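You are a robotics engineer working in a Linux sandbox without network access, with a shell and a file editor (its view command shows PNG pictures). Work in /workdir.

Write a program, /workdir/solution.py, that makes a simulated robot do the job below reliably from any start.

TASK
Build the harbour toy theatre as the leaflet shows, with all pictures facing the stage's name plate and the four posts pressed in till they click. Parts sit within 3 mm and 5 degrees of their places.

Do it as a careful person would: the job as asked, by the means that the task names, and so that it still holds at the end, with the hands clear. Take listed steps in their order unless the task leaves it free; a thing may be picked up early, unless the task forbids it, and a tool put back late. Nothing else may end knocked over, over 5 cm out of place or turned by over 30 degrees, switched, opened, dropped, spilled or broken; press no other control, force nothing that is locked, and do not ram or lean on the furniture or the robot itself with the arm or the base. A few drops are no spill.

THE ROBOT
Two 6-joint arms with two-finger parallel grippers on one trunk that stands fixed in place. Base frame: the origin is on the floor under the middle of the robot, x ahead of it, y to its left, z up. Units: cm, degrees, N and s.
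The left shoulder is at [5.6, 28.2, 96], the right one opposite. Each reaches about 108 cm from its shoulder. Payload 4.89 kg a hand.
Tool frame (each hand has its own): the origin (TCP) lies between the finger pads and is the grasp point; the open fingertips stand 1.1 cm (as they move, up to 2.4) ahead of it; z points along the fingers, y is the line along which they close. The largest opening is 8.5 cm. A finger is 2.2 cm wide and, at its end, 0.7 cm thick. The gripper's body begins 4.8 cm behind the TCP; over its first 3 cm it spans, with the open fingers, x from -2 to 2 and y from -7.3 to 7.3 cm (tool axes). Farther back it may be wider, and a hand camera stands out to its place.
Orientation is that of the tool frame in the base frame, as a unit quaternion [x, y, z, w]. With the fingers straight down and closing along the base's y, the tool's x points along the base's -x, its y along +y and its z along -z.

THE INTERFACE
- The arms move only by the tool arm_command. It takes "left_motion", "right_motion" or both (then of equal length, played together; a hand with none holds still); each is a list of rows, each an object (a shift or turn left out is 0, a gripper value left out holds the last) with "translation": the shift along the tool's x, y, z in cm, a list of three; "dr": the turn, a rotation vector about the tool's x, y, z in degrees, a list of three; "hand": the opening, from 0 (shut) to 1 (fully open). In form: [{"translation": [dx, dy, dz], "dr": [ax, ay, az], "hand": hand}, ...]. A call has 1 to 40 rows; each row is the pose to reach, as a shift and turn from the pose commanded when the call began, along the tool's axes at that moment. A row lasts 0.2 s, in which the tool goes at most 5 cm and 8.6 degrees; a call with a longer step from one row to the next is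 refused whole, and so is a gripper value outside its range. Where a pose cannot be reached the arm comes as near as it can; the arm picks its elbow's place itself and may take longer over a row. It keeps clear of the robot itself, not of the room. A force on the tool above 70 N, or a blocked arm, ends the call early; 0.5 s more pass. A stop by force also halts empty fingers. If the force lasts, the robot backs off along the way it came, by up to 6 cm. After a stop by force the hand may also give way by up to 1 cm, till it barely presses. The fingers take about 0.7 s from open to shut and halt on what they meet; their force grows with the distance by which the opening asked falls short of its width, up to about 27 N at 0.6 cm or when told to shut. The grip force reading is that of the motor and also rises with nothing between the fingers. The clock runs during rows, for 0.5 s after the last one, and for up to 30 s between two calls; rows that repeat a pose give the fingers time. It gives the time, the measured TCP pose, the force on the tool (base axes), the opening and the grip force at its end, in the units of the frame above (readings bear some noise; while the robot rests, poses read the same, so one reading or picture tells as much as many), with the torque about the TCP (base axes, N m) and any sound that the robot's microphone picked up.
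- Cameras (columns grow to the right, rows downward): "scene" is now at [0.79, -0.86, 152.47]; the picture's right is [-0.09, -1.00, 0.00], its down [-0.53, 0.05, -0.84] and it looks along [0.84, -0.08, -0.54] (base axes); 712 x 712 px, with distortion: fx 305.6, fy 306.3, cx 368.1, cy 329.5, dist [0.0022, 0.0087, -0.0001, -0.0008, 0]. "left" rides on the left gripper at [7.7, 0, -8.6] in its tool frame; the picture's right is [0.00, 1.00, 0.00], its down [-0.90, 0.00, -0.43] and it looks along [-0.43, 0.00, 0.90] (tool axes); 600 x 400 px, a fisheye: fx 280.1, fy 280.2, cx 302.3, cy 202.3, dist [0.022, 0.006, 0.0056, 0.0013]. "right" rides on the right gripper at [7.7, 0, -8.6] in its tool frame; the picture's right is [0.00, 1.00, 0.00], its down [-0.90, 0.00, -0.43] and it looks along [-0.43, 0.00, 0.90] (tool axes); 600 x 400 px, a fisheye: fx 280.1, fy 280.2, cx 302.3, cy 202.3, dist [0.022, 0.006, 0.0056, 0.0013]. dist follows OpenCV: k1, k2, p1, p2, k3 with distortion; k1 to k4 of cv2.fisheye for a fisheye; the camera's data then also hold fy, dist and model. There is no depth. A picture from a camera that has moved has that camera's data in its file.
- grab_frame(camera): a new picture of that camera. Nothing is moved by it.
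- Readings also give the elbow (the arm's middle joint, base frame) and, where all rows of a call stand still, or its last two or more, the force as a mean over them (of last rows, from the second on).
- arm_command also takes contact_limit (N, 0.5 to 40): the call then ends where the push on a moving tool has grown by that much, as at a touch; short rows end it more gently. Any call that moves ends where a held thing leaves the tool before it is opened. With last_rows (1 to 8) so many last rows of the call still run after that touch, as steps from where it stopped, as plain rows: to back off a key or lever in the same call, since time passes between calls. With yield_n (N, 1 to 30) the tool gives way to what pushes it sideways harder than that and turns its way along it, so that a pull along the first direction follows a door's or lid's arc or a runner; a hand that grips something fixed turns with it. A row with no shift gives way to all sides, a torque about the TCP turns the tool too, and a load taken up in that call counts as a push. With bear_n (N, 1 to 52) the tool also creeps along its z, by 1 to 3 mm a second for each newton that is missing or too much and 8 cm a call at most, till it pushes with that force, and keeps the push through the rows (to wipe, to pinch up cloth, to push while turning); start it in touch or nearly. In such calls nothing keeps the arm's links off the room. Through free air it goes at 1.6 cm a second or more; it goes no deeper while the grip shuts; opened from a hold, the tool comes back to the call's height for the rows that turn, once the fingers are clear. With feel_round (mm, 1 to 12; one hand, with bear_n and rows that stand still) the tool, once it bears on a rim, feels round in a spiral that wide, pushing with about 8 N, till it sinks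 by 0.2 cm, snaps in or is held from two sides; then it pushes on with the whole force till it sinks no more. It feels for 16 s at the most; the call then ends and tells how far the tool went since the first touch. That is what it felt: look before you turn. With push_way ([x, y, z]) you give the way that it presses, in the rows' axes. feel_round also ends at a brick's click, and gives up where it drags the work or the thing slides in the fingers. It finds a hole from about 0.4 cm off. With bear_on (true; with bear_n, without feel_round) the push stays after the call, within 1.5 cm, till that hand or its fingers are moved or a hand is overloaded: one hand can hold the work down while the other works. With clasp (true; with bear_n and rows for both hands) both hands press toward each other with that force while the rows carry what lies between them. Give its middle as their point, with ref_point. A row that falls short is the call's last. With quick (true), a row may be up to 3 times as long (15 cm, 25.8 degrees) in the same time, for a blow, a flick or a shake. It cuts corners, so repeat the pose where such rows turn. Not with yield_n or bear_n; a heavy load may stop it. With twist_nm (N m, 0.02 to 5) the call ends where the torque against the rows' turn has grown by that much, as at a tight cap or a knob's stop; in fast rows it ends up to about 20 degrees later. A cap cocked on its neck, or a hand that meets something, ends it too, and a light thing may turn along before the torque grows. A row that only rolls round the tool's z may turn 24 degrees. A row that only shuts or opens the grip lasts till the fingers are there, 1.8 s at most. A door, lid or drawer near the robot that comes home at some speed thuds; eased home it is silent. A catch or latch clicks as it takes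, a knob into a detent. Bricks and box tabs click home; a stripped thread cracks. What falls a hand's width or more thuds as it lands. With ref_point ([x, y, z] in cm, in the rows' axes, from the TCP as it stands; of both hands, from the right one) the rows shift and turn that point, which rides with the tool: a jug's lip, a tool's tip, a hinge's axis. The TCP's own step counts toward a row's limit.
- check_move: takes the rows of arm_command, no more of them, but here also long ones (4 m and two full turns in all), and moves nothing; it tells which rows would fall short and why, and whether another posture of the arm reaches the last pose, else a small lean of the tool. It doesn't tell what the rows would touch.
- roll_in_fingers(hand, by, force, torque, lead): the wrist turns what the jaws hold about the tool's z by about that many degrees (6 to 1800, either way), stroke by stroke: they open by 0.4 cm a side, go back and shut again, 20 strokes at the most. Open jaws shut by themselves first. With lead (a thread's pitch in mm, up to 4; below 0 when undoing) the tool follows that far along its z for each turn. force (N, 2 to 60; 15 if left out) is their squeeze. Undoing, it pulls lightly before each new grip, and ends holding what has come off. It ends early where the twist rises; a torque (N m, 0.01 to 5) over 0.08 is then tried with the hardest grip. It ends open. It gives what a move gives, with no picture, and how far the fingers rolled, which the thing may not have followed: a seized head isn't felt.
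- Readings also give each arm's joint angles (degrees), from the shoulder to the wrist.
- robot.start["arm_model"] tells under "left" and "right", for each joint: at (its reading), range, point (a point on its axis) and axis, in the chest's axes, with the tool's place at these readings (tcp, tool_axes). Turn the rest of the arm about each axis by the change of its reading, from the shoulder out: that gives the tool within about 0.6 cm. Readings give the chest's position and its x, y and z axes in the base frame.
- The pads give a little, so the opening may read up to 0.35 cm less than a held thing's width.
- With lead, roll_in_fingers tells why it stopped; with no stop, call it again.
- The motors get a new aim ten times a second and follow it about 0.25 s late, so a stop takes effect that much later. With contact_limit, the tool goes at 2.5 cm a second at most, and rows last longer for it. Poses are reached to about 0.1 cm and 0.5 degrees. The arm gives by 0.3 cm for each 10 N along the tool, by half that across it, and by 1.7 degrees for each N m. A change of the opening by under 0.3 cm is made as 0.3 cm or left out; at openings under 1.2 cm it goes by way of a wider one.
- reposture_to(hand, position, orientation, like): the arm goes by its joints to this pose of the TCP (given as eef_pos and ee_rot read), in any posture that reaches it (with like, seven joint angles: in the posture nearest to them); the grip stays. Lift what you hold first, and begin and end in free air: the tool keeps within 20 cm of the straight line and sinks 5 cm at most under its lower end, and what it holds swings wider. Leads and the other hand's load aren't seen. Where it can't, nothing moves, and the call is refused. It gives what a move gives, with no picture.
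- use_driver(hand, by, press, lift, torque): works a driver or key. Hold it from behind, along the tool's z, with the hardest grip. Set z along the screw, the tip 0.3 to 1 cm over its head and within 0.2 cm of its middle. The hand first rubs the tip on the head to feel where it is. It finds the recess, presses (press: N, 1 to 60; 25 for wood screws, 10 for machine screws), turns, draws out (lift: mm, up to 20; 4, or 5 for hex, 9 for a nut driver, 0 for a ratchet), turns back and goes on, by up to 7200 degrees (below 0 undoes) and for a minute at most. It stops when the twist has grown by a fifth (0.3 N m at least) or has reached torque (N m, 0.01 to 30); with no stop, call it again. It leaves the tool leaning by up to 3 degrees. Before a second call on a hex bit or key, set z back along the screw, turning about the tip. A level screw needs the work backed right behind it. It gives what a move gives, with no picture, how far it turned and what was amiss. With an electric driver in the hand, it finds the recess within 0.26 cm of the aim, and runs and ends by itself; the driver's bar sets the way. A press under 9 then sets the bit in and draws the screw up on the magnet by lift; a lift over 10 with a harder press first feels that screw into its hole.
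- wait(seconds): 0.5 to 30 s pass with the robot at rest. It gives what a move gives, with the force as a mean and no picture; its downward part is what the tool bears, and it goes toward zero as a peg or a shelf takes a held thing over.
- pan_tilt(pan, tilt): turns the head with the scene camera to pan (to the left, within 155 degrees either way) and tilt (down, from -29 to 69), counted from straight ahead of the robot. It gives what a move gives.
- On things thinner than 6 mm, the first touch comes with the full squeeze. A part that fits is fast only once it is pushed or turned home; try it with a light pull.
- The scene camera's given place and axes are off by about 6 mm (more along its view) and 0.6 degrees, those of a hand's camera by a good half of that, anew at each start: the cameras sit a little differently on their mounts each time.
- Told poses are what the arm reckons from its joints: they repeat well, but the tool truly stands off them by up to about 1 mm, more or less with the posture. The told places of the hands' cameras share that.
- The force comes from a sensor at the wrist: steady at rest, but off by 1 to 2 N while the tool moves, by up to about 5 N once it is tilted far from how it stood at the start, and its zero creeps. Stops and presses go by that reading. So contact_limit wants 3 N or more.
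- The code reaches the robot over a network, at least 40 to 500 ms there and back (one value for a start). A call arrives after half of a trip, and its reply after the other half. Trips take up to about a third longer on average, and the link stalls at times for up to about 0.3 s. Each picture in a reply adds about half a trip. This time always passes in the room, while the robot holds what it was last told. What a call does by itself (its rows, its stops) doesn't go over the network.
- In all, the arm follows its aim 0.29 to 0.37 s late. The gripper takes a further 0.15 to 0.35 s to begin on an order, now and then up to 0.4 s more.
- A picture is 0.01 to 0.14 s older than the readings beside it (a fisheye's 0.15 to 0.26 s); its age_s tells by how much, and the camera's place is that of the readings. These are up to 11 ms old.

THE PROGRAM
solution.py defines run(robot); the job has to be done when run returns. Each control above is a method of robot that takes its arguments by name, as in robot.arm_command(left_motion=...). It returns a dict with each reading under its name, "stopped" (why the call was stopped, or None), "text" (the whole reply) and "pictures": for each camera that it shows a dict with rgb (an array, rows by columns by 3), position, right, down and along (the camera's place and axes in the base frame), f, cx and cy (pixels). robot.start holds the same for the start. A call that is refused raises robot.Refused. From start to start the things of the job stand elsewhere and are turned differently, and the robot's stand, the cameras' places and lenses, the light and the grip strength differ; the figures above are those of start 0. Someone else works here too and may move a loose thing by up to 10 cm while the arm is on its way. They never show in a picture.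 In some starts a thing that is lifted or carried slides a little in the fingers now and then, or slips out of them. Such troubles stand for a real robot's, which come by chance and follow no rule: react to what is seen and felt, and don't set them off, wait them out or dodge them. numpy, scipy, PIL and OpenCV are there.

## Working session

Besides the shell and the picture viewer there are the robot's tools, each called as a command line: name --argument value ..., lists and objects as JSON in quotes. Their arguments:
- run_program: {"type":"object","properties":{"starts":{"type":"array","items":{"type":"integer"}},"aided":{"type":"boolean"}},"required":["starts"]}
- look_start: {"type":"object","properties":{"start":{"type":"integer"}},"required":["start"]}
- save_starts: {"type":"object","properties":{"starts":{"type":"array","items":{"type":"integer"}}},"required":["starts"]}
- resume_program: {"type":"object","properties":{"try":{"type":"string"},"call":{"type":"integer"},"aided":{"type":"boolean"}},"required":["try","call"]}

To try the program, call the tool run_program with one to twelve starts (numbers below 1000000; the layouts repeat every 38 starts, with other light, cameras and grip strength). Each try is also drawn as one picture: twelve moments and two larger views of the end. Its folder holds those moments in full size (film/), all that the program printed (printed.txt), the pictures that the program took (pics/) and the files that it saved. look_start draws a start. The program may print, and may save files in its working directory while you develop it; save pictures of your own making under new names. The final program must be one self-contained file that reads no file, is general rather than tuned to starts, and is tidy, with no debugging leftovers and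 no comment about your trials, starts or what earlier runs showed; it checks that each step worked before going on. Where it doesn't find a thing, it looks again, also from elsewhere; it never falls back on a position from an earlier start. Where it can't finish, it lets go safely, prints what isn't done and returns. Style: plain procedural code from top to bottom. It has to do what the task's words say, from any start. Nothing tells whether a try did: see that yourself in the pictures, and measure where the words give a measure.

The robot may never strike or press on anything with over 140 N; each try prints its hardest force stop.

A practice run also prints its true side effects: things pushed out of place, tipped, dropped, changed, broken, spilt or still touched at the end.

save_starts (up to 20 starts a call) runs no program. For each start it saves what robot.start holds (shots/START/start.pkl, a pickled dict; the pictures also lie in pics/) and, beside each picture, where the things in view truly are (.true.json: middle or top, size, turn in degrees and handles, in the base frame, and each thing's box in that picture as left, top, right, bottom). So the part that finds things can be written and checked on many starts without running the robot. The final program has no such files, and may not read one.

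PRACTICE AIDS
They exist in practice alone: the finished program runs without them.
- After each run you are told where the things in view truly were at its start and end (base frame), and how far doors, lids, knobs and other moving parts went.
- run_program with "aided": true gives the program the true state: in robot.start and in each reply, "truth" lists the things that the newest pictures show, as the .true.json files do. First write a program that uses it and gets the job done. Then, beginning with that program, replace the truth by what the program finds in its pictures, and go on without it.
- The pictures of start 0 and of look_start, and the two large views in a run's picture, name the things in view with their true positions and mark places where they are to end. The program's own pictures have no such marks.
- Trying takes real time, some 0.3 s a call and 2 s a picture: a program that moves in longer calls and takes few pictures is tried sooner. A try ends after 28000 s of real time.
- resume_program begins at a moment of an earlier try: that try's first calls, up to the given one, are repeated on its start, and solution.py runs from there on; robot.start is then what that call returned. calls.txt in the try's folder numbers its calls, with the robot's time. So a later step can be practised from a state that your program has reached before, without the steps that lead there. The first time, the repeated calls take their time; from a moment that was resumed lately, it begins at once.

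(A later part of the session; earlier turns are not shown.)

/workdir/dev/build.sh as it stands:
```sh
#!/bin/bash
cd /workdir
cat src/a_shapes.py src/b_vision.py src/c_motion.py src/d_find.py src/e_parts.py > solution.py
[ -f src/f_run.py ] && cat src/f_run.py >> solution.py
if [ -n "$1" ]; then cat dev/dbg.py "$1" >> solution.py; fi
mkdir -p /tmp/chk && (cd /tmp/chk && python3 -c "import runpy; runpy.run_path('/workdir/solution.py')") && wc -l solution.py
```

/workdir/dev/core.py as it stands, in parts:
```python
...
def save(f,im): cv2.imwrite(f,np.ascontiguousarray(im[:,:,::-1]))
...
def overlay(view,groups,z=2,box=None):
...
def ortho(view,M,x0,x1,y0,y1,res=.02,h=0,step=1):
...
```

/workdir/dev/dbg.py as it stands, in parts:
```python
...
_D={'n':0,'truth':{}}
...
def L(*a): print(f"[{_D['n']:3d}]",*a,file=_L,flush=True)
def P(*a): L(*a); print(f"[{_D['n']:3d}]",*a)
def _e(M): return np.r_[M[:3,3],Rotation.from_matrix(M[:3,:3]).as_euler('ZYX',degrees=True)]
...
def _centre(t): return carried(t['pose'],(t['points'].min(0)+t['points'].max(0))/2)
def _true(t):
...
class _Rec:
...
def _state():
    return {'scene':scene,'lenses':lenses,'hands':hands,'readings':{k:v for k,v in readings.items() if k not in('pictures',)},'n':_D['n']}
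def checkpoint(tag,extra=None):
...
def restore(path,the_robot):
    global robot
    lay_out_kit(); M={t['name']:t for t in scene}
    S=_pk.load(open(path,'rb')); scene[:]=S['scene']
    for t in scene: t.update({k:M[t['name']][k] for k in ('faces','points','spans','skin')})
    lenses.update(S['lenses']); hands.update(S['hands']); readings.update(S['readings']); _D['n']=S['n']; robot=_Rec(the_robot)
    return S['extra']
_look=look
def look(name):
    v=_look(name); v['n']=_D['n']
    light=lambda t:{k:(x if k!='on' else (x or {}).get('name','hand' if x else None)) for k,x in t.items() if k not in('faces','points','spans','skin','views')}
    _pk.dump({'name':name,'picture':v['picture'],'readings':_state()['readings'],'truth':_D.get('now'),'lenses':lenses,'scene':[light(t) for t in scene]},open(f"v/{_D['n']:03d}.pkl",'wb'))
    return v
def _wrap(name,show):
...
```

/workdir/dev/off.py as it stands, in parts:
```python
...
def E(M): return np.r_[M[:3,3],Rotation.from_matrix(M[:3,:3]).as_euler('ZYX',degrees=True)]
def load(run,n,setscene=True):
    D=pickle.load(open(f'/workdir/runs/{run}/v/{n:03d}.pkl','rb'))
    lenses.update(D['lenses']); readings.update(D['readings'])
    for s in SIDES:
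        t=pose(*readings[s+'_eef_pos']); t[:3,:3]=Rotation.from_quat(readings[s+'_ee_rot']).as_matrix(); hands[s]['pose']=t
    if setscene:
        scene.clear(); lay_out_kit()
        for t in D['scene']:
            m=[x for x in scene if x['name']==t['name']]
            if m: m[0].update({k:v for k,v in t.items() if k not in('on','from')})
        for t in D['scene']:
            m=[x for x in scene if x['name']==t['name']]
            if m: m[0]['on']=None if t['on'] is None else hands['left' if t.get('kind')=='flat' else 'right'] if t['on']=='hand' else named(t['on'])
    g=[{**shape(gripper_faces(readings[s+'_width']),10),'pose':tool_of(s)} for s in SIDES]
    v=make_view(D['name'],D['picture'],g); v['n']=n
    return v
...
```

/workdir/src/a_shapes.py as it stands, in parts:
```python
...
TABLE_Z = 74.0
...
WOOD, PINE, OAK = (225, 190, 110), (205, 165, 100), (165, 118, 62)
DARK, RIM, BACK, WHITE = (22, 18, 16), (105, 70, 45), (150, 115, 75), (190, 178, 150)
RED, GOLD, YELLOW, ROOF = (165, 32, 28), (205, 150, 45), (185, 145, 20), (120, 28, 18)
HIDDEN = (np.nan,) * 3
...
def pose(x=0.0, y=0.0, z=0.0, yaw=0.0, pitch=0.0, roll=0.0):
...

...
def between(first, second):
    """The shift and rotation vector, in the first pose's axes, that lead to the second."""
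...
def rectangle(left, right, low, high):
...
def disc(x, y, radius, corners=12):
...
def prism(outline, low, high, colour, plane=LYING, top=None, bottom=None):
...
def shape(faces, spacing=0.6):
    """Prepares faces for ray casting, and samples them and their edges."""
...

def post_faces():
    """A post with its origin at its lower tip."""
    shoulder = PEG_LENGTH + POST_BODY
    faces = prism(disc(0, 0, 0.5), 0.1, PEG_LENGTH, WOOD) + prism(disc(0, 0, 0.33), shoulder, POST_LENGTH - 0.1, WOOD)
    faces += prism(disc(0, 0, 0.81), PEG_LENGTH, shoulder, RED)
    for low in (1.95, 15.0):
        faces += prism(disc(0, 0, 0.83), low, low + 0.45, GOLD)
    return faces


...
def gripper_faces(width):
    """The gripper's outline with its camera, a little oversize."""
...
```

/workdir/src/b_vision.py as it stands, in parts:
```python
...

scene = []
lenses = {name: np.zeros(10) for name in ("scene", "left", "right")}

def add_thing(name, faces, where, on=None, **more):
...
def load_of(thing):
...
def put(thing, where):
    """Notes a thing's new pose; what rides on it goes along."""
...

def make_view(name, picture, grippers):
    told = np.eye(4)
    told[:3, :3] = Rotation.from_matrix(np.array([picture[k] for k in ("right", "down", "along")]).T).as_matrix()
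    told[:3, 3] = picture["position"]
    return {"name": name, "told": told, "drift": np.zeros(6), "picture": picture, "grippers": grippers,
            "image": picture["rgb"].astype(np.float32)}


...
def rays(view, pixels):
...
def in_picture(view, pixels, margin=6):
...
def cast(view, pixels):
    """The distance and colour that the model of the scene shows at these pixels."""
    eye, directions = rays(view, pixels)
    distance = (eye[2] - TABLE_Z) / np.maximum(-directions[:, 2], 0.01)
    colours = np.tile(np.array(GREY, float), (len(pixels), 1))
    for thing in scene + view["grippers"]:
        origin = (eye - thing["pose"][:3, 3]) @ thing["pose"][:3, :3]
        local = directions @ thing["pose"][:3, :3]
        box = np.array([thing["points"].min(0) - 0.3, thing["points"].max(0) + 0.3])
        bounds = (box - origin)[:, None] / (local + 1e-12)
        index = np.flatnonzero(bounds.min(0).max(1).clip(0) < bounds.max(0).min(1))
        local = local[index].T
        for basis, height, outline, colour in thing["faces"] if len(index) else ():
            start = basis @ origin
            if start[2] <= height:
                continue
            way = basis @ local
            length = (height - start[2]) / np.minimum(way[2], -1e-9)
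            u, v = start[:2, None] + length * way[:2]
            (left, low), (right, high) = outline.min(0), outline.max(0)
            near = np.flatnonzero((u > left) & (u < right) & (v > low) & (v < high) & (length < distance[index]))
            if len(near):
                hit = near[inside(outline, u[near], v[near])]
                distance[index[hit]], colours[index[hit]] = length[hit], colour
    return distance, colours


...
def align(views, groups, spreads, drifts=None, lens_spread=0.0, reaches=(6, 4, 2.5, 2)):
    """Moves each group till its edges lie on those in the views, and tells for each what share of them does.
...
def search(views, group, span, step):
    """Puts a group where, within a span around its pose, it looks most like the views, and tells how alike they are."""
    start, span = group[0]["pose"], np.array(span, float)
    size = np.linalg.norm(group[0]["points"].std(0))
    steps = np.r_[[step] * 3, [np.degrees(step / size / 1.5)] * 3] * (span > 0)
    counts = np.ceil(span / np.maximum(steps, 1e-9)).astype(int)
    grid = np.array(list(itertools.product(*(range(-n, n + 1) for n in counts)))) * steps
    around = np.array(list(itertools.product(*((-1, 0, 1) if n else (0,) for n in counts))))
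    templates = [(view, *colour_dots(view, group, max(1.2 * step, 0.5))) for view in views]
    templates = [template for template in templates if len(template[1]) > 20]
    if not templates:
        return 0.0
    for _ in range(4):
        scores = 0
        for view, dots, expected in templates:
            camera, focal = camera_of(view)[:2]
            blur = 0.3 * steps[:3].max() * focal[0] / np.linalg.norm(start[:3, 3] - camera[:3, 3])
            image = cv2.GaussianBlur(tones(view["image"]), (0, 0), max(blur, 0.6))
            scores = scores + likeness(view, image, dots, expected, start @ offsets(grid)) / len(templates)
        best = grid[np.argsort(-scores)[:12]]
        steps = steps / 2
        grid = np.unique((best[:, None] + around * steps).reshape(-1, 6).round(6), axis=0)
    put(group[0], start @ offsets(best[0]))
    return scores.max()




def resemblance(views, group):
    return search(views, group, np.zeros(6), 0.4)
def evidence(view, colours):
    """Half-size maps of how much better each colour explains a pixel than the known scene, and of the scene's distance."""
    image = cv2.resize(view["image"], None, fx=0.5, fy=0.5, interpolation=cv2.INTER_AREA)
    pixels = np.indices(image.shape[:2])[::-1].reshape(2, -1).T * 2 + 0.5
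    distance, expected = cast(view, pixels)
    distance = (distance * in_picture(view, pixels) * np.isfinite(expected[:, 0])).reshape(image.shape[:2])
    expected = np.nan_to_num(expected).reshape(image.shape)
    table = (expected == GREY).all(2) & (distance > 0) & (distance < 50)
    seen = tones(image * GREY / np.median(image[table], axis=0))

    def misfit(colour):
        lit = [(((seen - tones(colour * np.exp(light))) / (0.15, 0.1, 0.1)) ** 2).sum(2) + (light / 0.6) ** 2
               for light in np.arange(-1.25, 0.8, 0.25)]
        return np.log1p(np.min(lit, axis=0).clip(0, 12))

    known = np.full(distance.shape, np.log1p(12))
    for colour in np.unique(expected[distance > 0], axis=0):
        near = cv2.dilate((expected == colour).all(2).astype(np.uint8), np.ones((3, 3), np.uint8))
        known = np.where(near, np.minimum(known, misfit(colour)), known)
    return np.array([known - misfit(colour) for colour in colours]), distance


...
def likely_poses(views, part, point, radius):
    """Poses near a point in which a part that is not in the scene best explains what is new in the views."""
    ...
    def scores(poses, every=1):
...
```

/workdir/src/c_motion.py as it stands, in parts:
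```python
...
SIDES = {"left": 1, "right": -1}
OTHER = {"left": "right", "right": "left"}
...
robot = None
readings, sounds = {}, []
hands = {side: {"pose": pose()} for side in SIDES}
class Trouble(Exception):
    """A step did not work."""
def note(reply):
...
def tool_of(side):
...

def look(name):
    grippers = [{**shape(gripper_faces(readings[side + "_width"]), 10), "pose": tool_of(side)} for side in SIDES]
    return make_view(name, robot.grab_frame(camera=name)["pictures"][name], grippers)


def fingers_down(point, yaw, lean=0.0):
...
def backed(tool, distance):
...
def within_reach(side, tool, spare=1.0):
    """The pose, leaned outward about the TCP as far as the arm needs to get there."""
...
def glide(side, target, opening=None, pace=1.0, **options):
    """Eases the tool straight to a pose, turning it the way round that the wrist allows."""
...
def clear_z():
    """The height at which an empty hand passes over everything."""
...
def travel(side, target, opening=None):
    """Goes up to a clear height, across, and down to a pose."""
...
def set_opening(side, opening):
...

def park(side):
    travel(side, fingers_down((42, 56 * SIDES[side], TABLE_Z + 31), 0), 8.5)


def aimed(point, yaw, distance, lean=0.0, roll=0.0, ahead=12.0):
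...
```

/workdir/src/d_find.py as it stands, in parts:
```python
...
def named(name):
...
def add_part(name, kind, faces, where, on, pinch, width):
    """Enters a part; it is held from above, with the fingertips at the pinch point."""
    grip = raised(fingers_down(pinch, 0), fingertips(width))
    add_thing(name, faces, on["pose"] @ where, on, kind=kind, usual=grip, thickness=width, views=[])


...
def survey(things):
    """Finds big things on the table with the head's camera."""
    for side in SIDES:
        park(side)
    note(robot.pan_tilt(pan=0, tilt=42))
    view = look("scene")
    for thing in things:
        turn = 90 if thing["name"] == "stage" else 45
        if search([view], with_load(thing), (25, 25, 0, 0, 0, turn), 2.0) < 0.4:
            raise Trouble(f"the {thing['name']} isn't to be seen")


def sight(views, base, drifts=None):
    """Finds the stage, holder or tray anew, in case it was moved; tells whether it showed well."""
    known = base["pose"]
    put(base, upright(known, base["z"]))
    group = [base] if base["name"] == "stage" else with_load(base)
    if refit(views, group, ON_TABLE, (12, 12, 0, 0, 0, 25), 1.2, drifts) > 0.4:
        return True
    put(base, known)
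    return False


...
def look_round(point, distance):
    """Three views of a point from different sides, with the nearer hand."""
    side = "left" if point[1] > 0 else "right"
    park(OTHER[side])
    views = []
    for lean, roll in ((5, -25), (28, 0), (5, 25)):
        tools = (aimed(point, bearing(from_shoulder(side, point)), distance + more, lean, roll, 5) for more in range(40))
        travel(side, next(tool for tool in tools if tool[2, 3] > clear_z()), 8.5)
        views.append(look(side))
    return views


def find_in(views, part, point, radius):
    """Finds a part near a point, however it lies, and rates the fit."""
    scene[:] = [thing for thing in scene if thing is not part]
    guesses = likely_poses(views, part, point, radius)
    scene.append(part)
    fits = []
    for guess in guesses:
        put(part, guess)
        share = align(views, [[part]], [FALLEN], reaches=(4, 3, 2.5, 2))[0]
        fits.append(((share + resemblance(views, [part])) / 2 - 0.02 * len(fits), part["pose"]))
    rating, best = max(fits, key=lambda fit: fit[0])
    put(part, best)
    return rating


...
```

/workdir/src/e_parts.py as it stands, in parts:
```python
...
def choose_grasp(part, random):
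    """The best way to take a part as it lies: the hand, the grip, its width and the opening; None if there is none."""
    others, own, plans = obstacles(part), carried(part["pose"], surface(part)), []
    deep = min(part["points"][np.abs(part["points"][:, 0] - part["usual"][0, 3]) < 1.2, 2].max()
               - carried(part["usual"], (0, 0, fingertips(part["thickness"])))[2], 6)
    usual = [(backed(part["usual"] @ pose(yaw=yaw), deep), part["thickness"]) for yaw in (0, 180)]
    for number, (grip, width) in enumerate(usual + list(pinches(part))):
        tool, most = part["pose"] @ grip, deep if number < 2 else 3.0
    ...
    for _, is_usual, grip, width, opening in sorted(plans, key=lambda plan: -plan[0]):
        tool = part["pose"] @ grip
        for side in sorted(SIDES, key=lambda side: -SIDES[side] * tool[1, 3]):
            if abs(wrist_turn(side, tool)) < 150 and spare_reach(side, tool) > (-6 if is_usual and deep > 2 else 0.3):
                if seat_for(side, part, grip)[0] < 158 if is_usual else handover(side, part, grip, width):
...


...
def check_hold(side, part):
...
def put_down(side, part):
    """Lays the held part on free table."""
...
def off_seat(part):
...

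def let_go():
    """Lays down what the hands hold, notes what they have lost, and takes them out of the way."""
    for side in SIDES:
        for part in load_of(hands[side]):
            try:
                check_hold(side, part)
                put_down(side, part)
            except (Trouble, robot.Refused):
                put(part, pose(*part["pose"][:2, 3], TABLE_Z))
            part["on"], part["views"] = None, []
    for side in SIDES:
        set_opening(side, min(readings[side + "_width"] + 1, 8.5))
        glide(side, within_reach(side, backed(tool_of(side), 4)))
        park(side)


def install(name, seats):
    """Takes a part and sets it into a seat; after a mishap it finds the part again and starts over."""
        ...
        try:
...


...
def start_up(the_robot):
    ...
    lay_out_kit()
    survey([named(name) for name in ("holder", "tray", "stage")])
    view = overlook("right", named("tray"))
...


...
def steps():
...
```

View /workdir/dev/o.png

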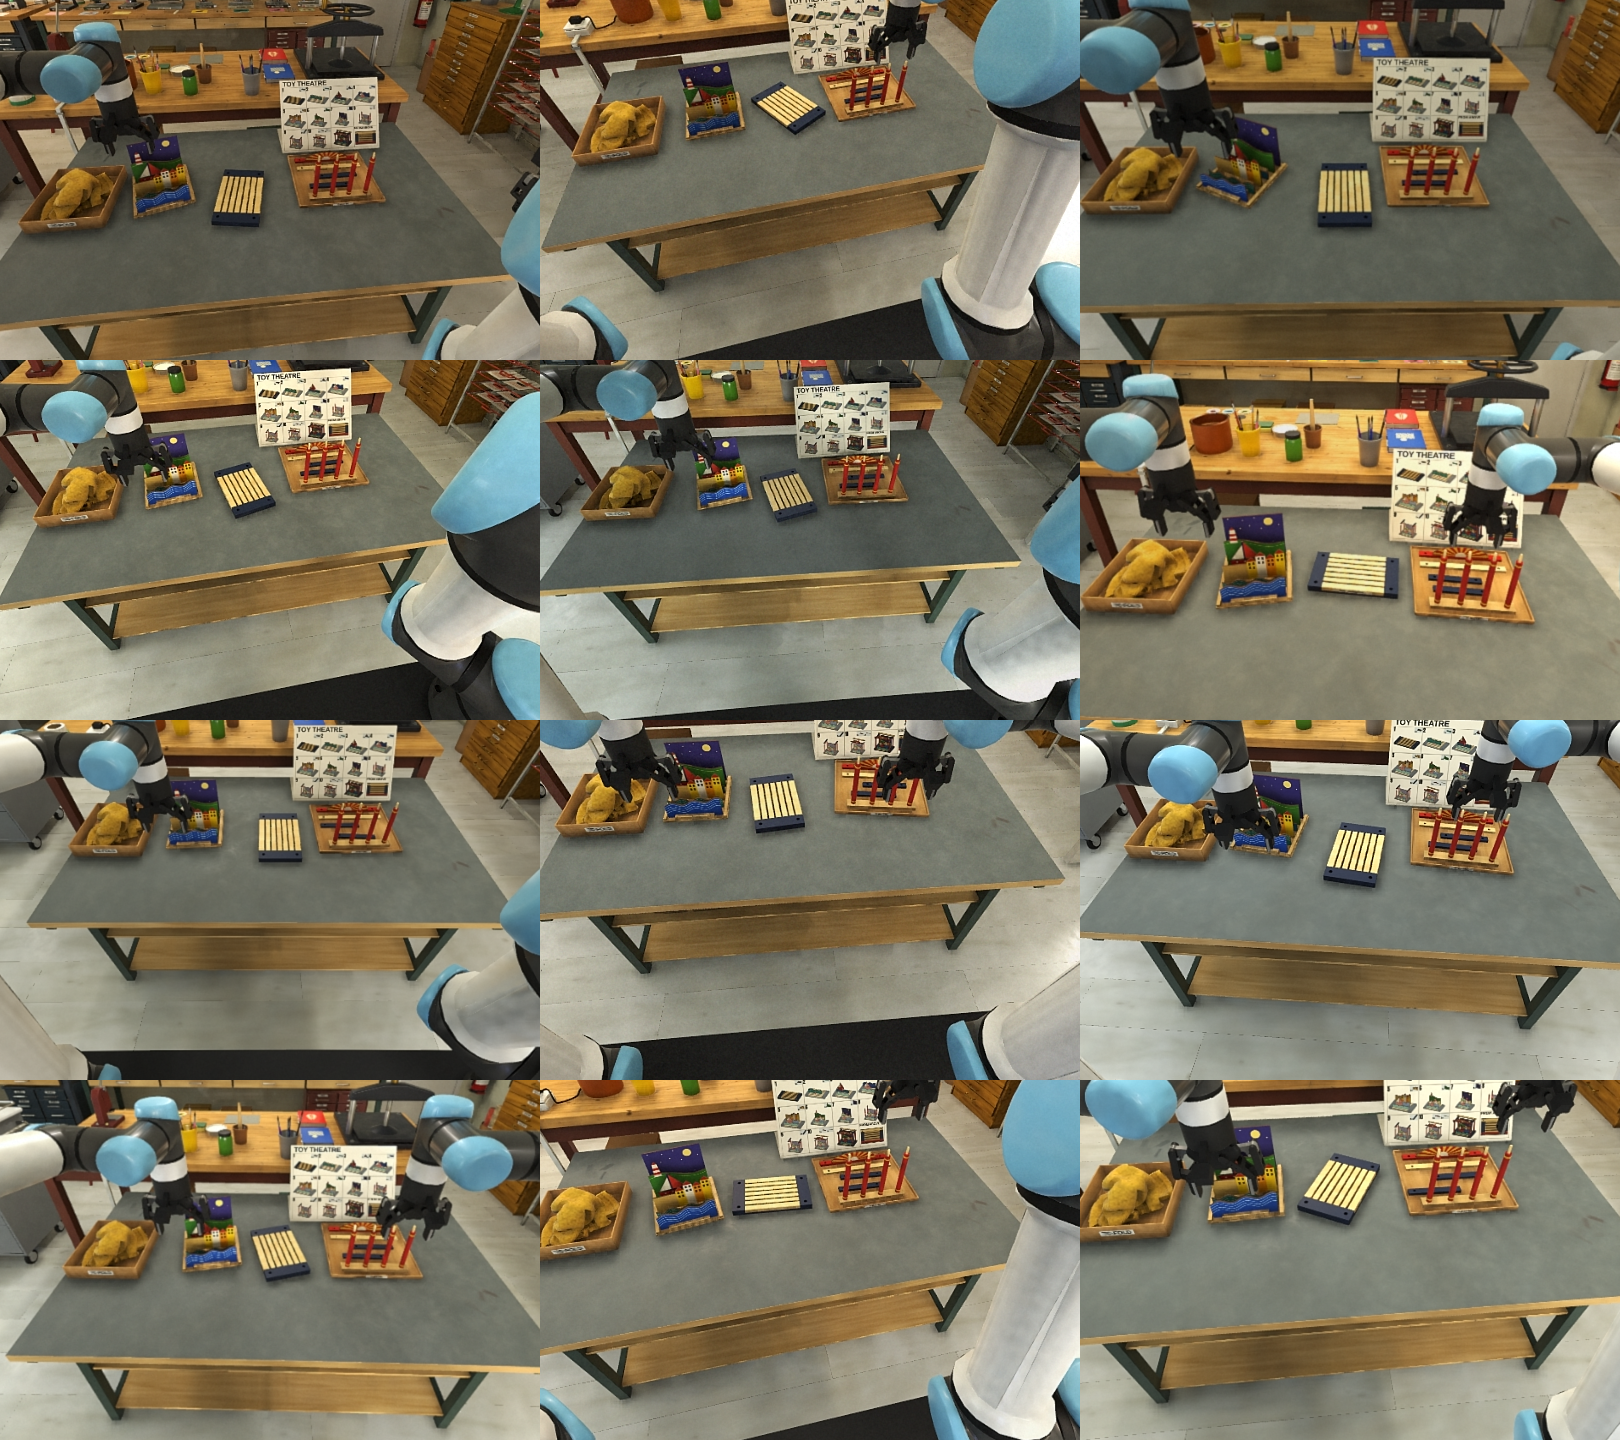

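```bash
cd /workdir && ls runs/020_start18/v | head -8 | tr '\n' ' '; cat > dev/t14.py <<'EOF'
exec(open('/workdir/dev/off.py').read())
run='020_start18'
rows=[]
for n in (91,93,96,98):
    v=load(run,n); rows.append(np.hstack([ortho(v,pose(0,0,z),64,112,38,78,.1,0,2) for z in (74,78,80)]))
save('/workdir/dev/o.png',np.vstack(rows))
EOF
python3 dev/t14.py
```

```text
004.pkl 006.pkl 009.pkl 011.pkl 014.pkl 020.pkl 022.pkl 024.pkl 
```

View /workdir/dev/o.png

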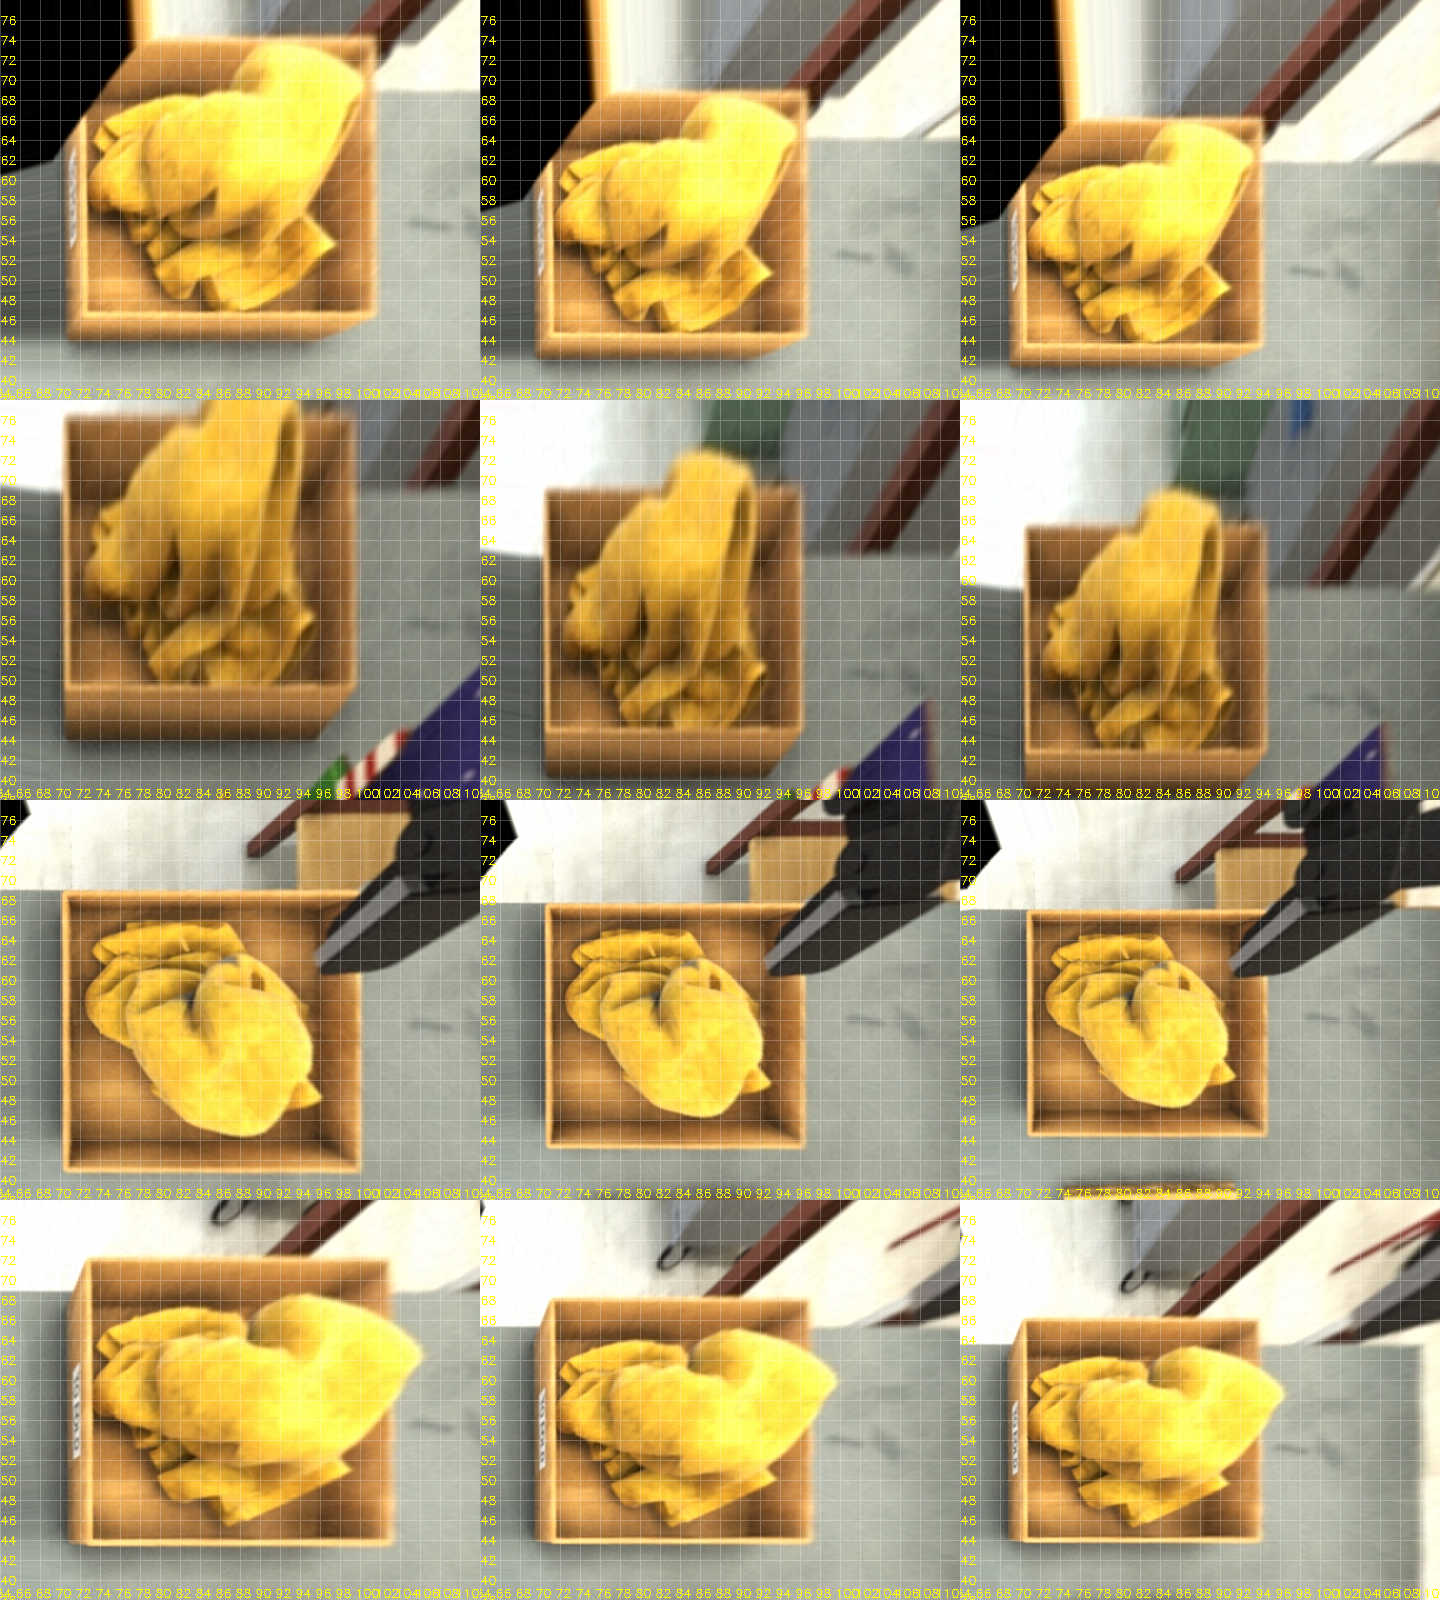

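```bash
cd /workdir && cat > dev/t14.py <<'EOF'
exec(open('/workdir/dev/off.py').read())
v=load('020_start18',4); print(E(named('tray')['pose']),E(named('holder')['pose']))
a=ortho(v,pose(0,0,74),36,140,-90,80,.2,0,10)
v2=load('020_start15',4); print(E(named('tray')['pose']),E(named('holder')['pose']))
b=ortho(v2,pose(0,0,74),36,140,-90,80,.2,0,10)
c=cv2.resize(v['picture']['rgb'][150:400,380:560],None,fx=3.4,fy=3.4,interpolation=cv2.INTER_CUBIC)
save('/workdir/dev/o.png',np.hstack([a,b,c[:len(a)]]))
EOF
python3 dev/t14.py
```

```text
[ 86. -33.  74. -90.   0.   0.] [ 86.  25.  74. -90.   0.   0.]
[ 86. -33.  74. -90.   0.   0.] [ 86.  25.  74. -90.   0.   0.]
```

View /workdir/dev/o.png

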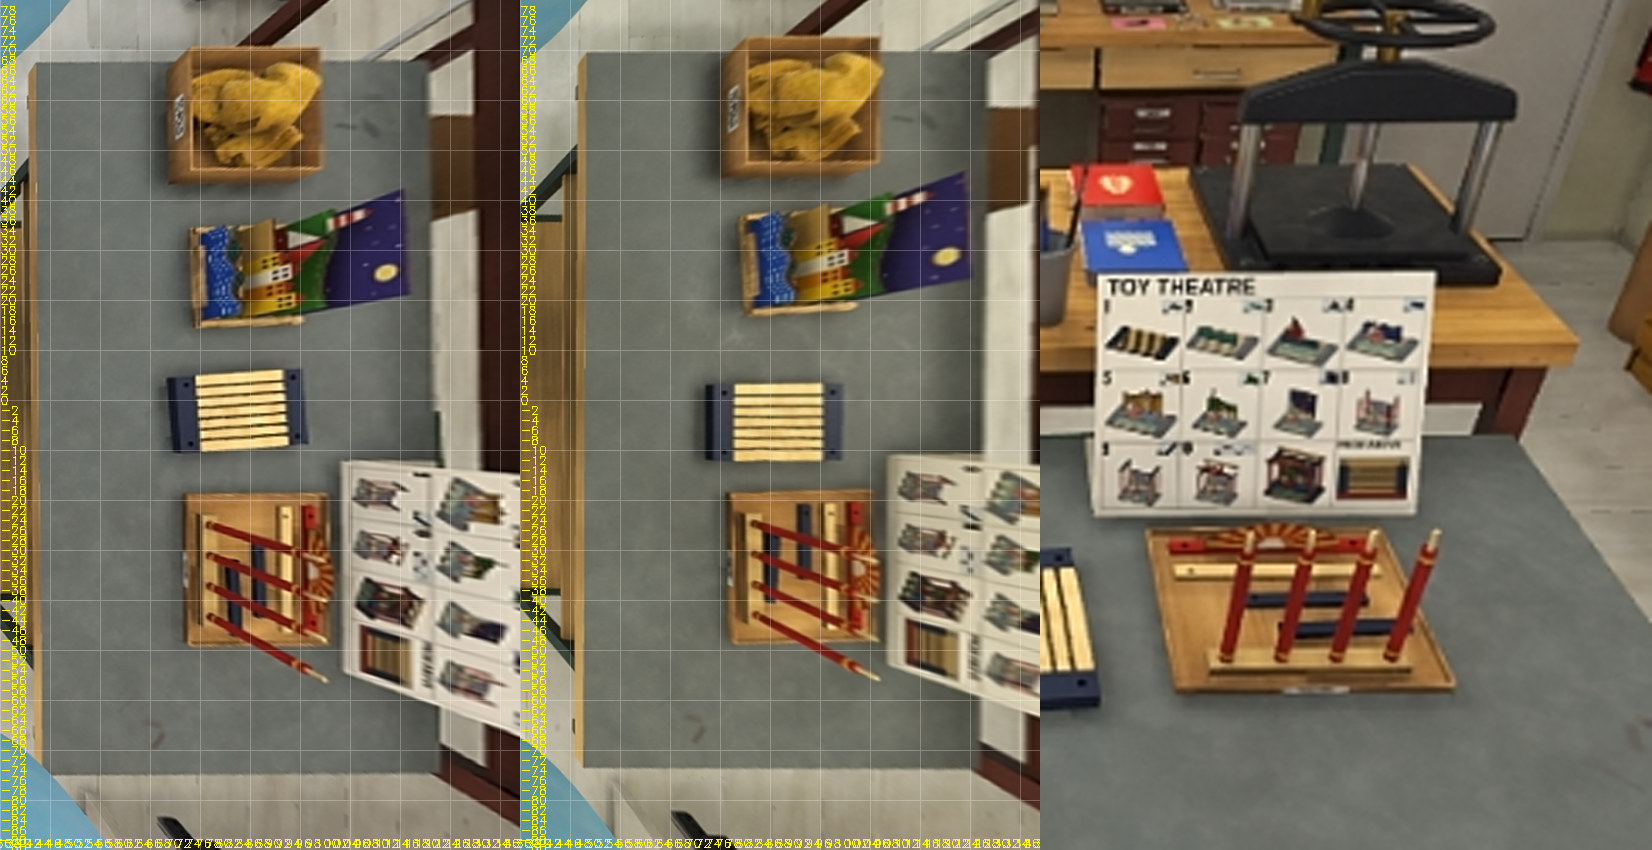

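```bash
cd /workdir && cat > dev/t14.py <<'EOF'
exec(open('/workdir/dev/off.py').read())
for run in ('020_start18','020_start15','020_start13','019_start10','019_start11'):
    vs=[load(run,4),load(run,9),load(run,6)]; load(run,11)
    print(run,E(named('tray')['pose'])[:4])
    lf=add_thing('leaflet',prism(rectangle(-21,21,0,29.7),-.3,0,WHITE,pose(roll=72)),pose(105,-33,74,-90))
    print(' leaflet',round(float(search(vs[:1],[lf],(25,25,0,0,0,20),2.0)),2),E(lf['pose']))
    print(align([vs[0],vs[2]],[[lf]],[(1,1,.3,5,.3,3)]),E(lf['pose']))
    bx=add_thing('box',prism(rectangle(-12.4,12.4,-11.7,11.7),0,4.9,OAK)+prism(disc(0,0,8),4.9,7,YELLOW),pose(85,55,74))
    print(' box',round(float(search(vs[:1],[bx],(25,25,0,0,0,45),2.0)),2),E(bx['pose']))
save('/workdir/dev/o.png',np.hstack([overlay(vs[0],[[lf],[bx]],2,(100,150,600,550)),overlay(vs[2],[[lf]],2)]))
EOF
python3 dev/t14.py
```

```text
020_start18 [ 87.16 -33.58  74.21 -89.51]
 leaflet 0.56 [103.75 -32.5   74.   -89.08   0.     0.  ]
[0.79] [105.22 -33.25  74.2  -90.72  -0.63 -11.03]
 box 0.71 [82. 55. 74.  0.  0.  0.]
020_start15 [ 92.13 -33.34  73.66 -88.48]
 leaflet 0.49 [109.25 -31.    74.   -87.7    0.     0.  ]
[0.83] [109.84 -31.45  74.04 -88.2    0.39  -4.72]
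 box 0.7 [88.75 55.75 74.   -2.29  0.    0.  ]
020_start13 [ 86.32 -39.4   73.82 -91.38]
 leaflet 0.57 [103.5 -35.5  74.  -92.3   0.    0. ]
[0.94] [103.71 -36.65  74.21 -90.93   0.32 -10.73]
 box 0.72 [84.   50.25 74.    0.    0.    0.  ]
019_start10 [ 91.29 -28.43  74.51 -90.04]
 leaflet 0.51 [104.25 -23.25  74.   -83.56   0.     0.  ]
[0.72] [105.2  -24.03  74.08 -85.19   0.   -12.79]
 box 0.67 [84.75 60.25 74.   -1.52  0.    0.  ]
019_start11 [ 86.47 -29.47  74.31 -92.58]
 leaflet 0.5 [102.25 -29.75  74.   -89.08   0.     0.  ]
[0.47] [102.79 -30.51  73.59 -86.65   0.33  -1.96]
 box 0.66 [83.25 59.5  74.   -1.52  0.    0.  ]
```

View /workdir/dev/o.png

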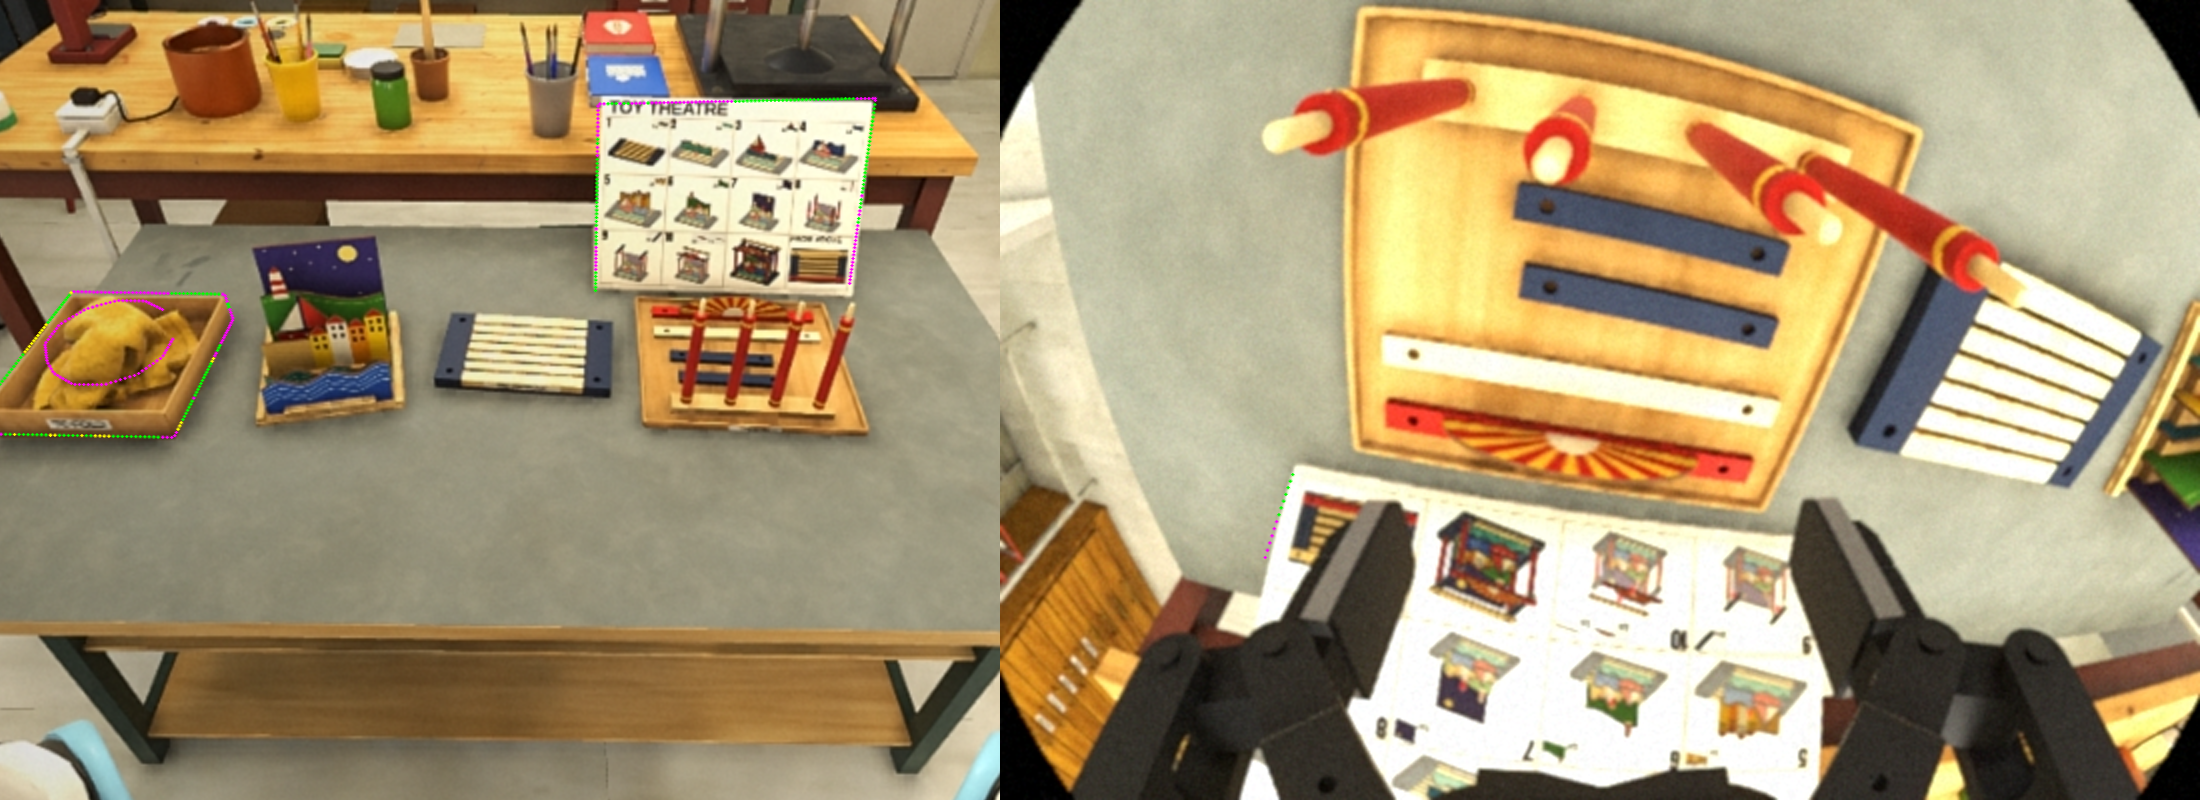

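```bash
cd /workdir && python3 - <<'EOF'
import re
def sub(f,a,b,n=1):
    s=open(f).read(); assert s.count(a)>=1,(f,a); open(f,'w').write(s.replace(a,b) if n==0 else s.replace(a,b,n))
A,B,C,D,Ep='src/a_shapes.py','src/b_vision.py','src/c_motion.py','src/d_find.py','src/e_parts.py'
sub(A,'''def post_faces():''','''def box_faces(more=0.0, wood=OAK, cloth=YELLOW):
    """The box with the cloth, which takes no part in the job."""
    return (prism(rectangle(-12.4 - more, 12.4 + more, -11.7 - more, 11.7 + more), 0, 4.9 + more, wood)
            + prism(disc(0, 0, 8 + more), 4.9, 7 + 2 * more, cloth))


def leaflet_faces(more=0.0, paper=WHITE):
    return prism(rectangle(-21 - more, 21 + more, 0, 31.5 + more), -0.3, more, paper, pose(roll=62))


def post_faces():''')
sub(B,'scene = []\n','scene, props = [], []\n')
sub(B,'def make_view(name, picture, grippers):','def make_view(name, picture, masks):')
sub(B,'"grippers": grippers,','"masks": masks,')
sub(B,'view["grippers"]','view["masks"]')
sub(B,'''    return scores.max()




def resemblance''','''    return scores.max()


def resemblance''')
sub(B,'''    distance = (distance * in_picture(view, pixels) * np.isfinite(expected[:, 0])).reshape(image.shape[:2])
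''','''    eye, directions = rays(view, pixels)
    x, y, _ = (eye + distance[:, None] * directions).T
    usable = in_picture(view, pixels) & np.isfinite(expected[:, 0]) & (x > 49) & (x < 120) & (np.abs(y) < 60)
    distance = (distance * usable).reshape(image.shape[:2])
''')
sub(C,'''def look(name):
    grippers = [{**shape(gripper_faces(readings[side + "_width"]), 10), "pose": tool_of(side)} for side in SIDES]
    return make_view(name, robot.grab_frame(camera=name)["pictures"][name], grippers)''','''def look(name, masks=()):
    """A new view, in which the grippers and the given masks count as unknown."""
    grippers = [{**shape(gripper_faces(readings[side + "_width"]), 10), "pose": tool_of(side)} for side in SIDES]
    return make_view(name, robot.grab_frame(camera=name)["pictures"][name], grippers + list(masks))''')
sub(C,'''def park(side):
    travel(side, fingers_down((42, 56 * SIDES[side], TABLE_Z + 31), 0), 8.5)''','''def park(side):
    rest = fingers_down((42, 56 * SIDES[side], TABLE_Z + 31), 0)
    if np.abs(between(tool_of(side), rest)).max() > 2:
        travel(side, rest, 8.5)''')
sub(D,'''            raise Trouble(f"the {thing['name']} isn't to be seen")
''','''            raise Trouble(f"the {thing['name']} isn't to be seen")
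    return view


def mask_props(view):
    """Notes where the box and the leaflet stand, so that they aren't taken for fallen parts."""
    for faces, mask, guess in ((box_faces(), box_faces(1.5, HIDDEN, HIDDEN), pose(85, 55, TABLE_Z)),
                               (leaflet_faces(), leaflet_faces(1.5, HIDDEN), pose(105, -33, TABLE_Z, -90))):
        prop = add_thing("prop", faces, guess)
        if search([view], [prop], (20, 20, 0, 0, 0, 20), 2.0) > 0.35:
            props.append({**shape(mask, 10), "pose": prop["pose"]})
        scene.pop()
''')
sub(D,'views.append(look(side))\n    return views','views.append(look(side, props))\n    return views')
sub(D,'''    guesses = likely_poses(views, part, point, radius)
    scene.append(part)
    fits = []
    for guess in guesses:''','''    guesses = [part["base"]["pose"] @ part["packed"], *likely_poses(views, part, point, radius)]
    scene.append(part)
    fits = []
    for guess in guesses:''')
sub(D,'''kind=kind, usual=grip, thickness=width, views=[])''','''kind=kind, usual=grip, thickness=width, base=on, packed=where, views=[])''')
sub(Ep,'''    survey([named(name) for name in ("holder", "tray", "stage")])''','''    mask_props(survey([named(name) for name in ("holder", "tray", "stage")]))''')
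sub(Ep,'''    tool = part["pose"] @ grip
    travel(side, backed(tool, np.clip(''','''    tool = part["pose"] @ grip
    park(OTHER[side])
    travel(side, backed(tool, np.clip(''')
s=open(Ep).read(); i=s.index('def let_go():'); j=s.index('def install(')
s=s[:i]+'''def let_go():
    """Takes the empty hands out of the way, then lays down what is still held; a lost part is left to be found again."""
    for side in sorted(SIDES, key=lambda side: len(load_of(hands[side]))):
        for part in load_of(hands[side]):
            try:
                check_hold(side, part)
                put_down(side, part)
            except (Trouble, robot.Refused):
                put(part, pose(*part["pose"][:2, 3], TABLE_Z))
            part["on"], part["views"] = None, []
        if tool_of(side)[2, 3] < clear_z() - 0.5:
            set_opening(side, min(readings[side + "_width"] + 1, 8.5))
            glide(side, within_reach(side, backed(tool_of(side), 4)))
        park(side)


'''+s[j:]
open(Ep,'w').write(s)
sub('dev/dbg.py','''def look(name):
    v=_look(name); v['n']=_D['n']''','''def look(name,masks=()):
    v=_look(name,masks); v['n']=_D['n']''')
sub('dev/dbg.py',"""else (x or {}).get('name','hand' if x else None)) for k,x in t.items() if k not in('faces','points','spans','skin','views')}""","""else (x or {}).get('name','lefthand' if x is hands['left'] else 'righthand' if x else None)) for k,x in t.items() if k not in('faces','points','spans','skin','views','base')}""")
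sub('dev/dbg.py',"'lenses':lenses,'scene':[light","'lenses':lenses,'masks':list(masks),'scene':[light")
sub('dev/dbg.py',"return {'scene':scene,","return {'scene':scene,'props':props,")
sub('dev/dbg.py',"    lenses.update(S['lenses']); hands","    props[:]=S.get('props',[]); lenses.update(S['lenses']); hands")
sub('dev/off.py',"hands['left' if t.get('kind')=='flat' else 'right'] if t['on']=='hand' else","hands['left' if t.get('kind')=='flat' else 'right'] if t['on']=='hand' else hands[t['on'][:-4]] if t['on'].endswith('hand') else")
sub('dev/off.py',"v=make_view(D['name'],D['picture'],g)","v=make_view(D['name'],D['picture'],g+D.get('masks',[]))")
sub('dev/off.py',"def load(run,n,setscene=True):","def load(run,n,setscene=True):")
EOF
cat > dev/x3.py <<'EOF'
RESUME=None
# drop harness: lets chosen parts fall at a random moment of the carry
DROPS={'*':1}          # name -> how many drops
STOP_AFTER=None
ONLY=None
_D['all']=1
_wrap('refit',lambda r,views,group,*a:('REFIT',group[0]['name'],round(float(r),2),[v['n'] for v in views]))
_wrap('measure',lambda r,side,part:('MEAS',part['name'],'off',off_seat(part),'inhand',between(tool_of(side)@np.linalg.inv(part['grip']),part['pose'])))
for _n in ('start_in','push_home'): _wrap(_n,lambda r,side,part:(bool(r),part['name'],'off',off_seat(part),'F',readings[side+'_mean force']))
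def _tr(part):
    t=_true(part); return t and (t['centre'],t['yaw'],t['tilt'],'ERR',round(float(np.linalg.norm(_centre(part)-t['centre'])),2))
_wrap('find_in',lambda r,views,part,point,radius:('FOUND',part['name'],[v['n'] for v in views],point,radius,round(float(r),2),_centre(part),_e(part['pose'])[3:],_tr(part)))
_wrap('choose_grasp',lambda r,part,rnd:('GRASP',part['name'],r and (r[0],_e(r[1]),r[2:],'tool',_e(part['pose']@r[1]))))
_wrap('spot_part',lambda r,view,part:('SPOT',part['name'],bool(r),_centre(part),_e(part['pose'])[3:],_tr(part)))
for _n in ('hand_over','put_down','nudge','let_go'):
    def _mk(n):
        f=globals()[n]
        def g(*a): L('BEGIN',n); r=f(*a); L('END',n); return r
        globals()[n]=g
    _mk(_n)
_print=print
def print(*a,**k):
    if 'file' in k or str(a[0]).startswith('['): return _print(*a,**k)
    L('PRINT',*a); _print(str(a[0])[:40]+'..'+str(a[0])[-26:])
_H={'left':None,'done':{}}
_command=command
def command(side,poses,opening=None,**o):
    held=load_of(hands[side])
    if held and _H['left'] is not None and opening is None and not o:
        pts=np.array([tool_of(side)[:3,3]]+[p[:3,3] for p in poses]); d=np.cumsum(np.linalg.norm(np.diff(pts,axis=0),axis=1))
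        if d[-1]>_H['left']:
            k=int(np.searchsorted(d,_H['left'])); _H['left']=None; part=held[0]; _H['done'][part['name']]=_H['done'].get(part['name'],0)+1
            ps=(list(poses)+[poses[-1]]*3)[:k+4]; st=[between(tool_of(side),p) for p in ps]
            rows=[{'translation':s[:3].tolist(),'dr':s[3:].tolist()} for s in st]; rows[max(k-1,0)]['hand']=min((part['width']+.8)/8.5,1)
            note(robot.arm_command(**{side+'_motion':rows})); L('DROPPED',part['name'],tool_of(side)[:3,3])
            _command(side,[tool_of(side)]*4,0); readings['stopped']='the held thing left the tool'
            return readings
        _H['left']-=d[-1]
    return _command(side,poses,opening,**o)
_lift=lift
def lift(side,part,source):
    n=DROPS.get(part['name'],DROPS.get(part['name'].split()[0],DROPS.get('*',0)))
    if _H['done'].get(part['name'],0)<n:
        d=np.linalg.norm((named('stage')['pose']-part['pose'])[:2,3])
        _H['left']=_R.uniform(4,18+d*.65); L('ARMED',part['name'],round(_H['left'],1))
    return _lift(side,part,source)
def run(r):
    global _R
    try:
        first=0
        if RESUME: first=restore(RESUME,r)
        else: start_up(_Rec(r))
        _R=np.random.default_rng(int(abs(named('tray')['pose'][1,3])*1e4)+int(_tm.time())%1000*SEED)
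        for i,(f,*a) in list(enumerate(steps()))[first:]:
            if ONLY and i not in ONLY: continue
            checkpoint(f'{i}_{f.__name__}',i); _H['left']=None
            try: f(*a)
            except Trouble as e:
                P('GAVE UP',e); let_go()
                if f is install: scene[:]=[t for t in scene if t['name']!=a[0]]
                if f is not install or 'post' in a[0] or 'rail' in a[0]: break
        P('DONE')
    except Exception as e: L(_tb.format_exc()); P(repr(e)[:200])
SEED=0
EOF
sed -i "s/^ONLY=None/ONLY=range(9)/" dev/x3.py; dev/build.sh dev/x3.py
```

```text
1735 solution.py
```

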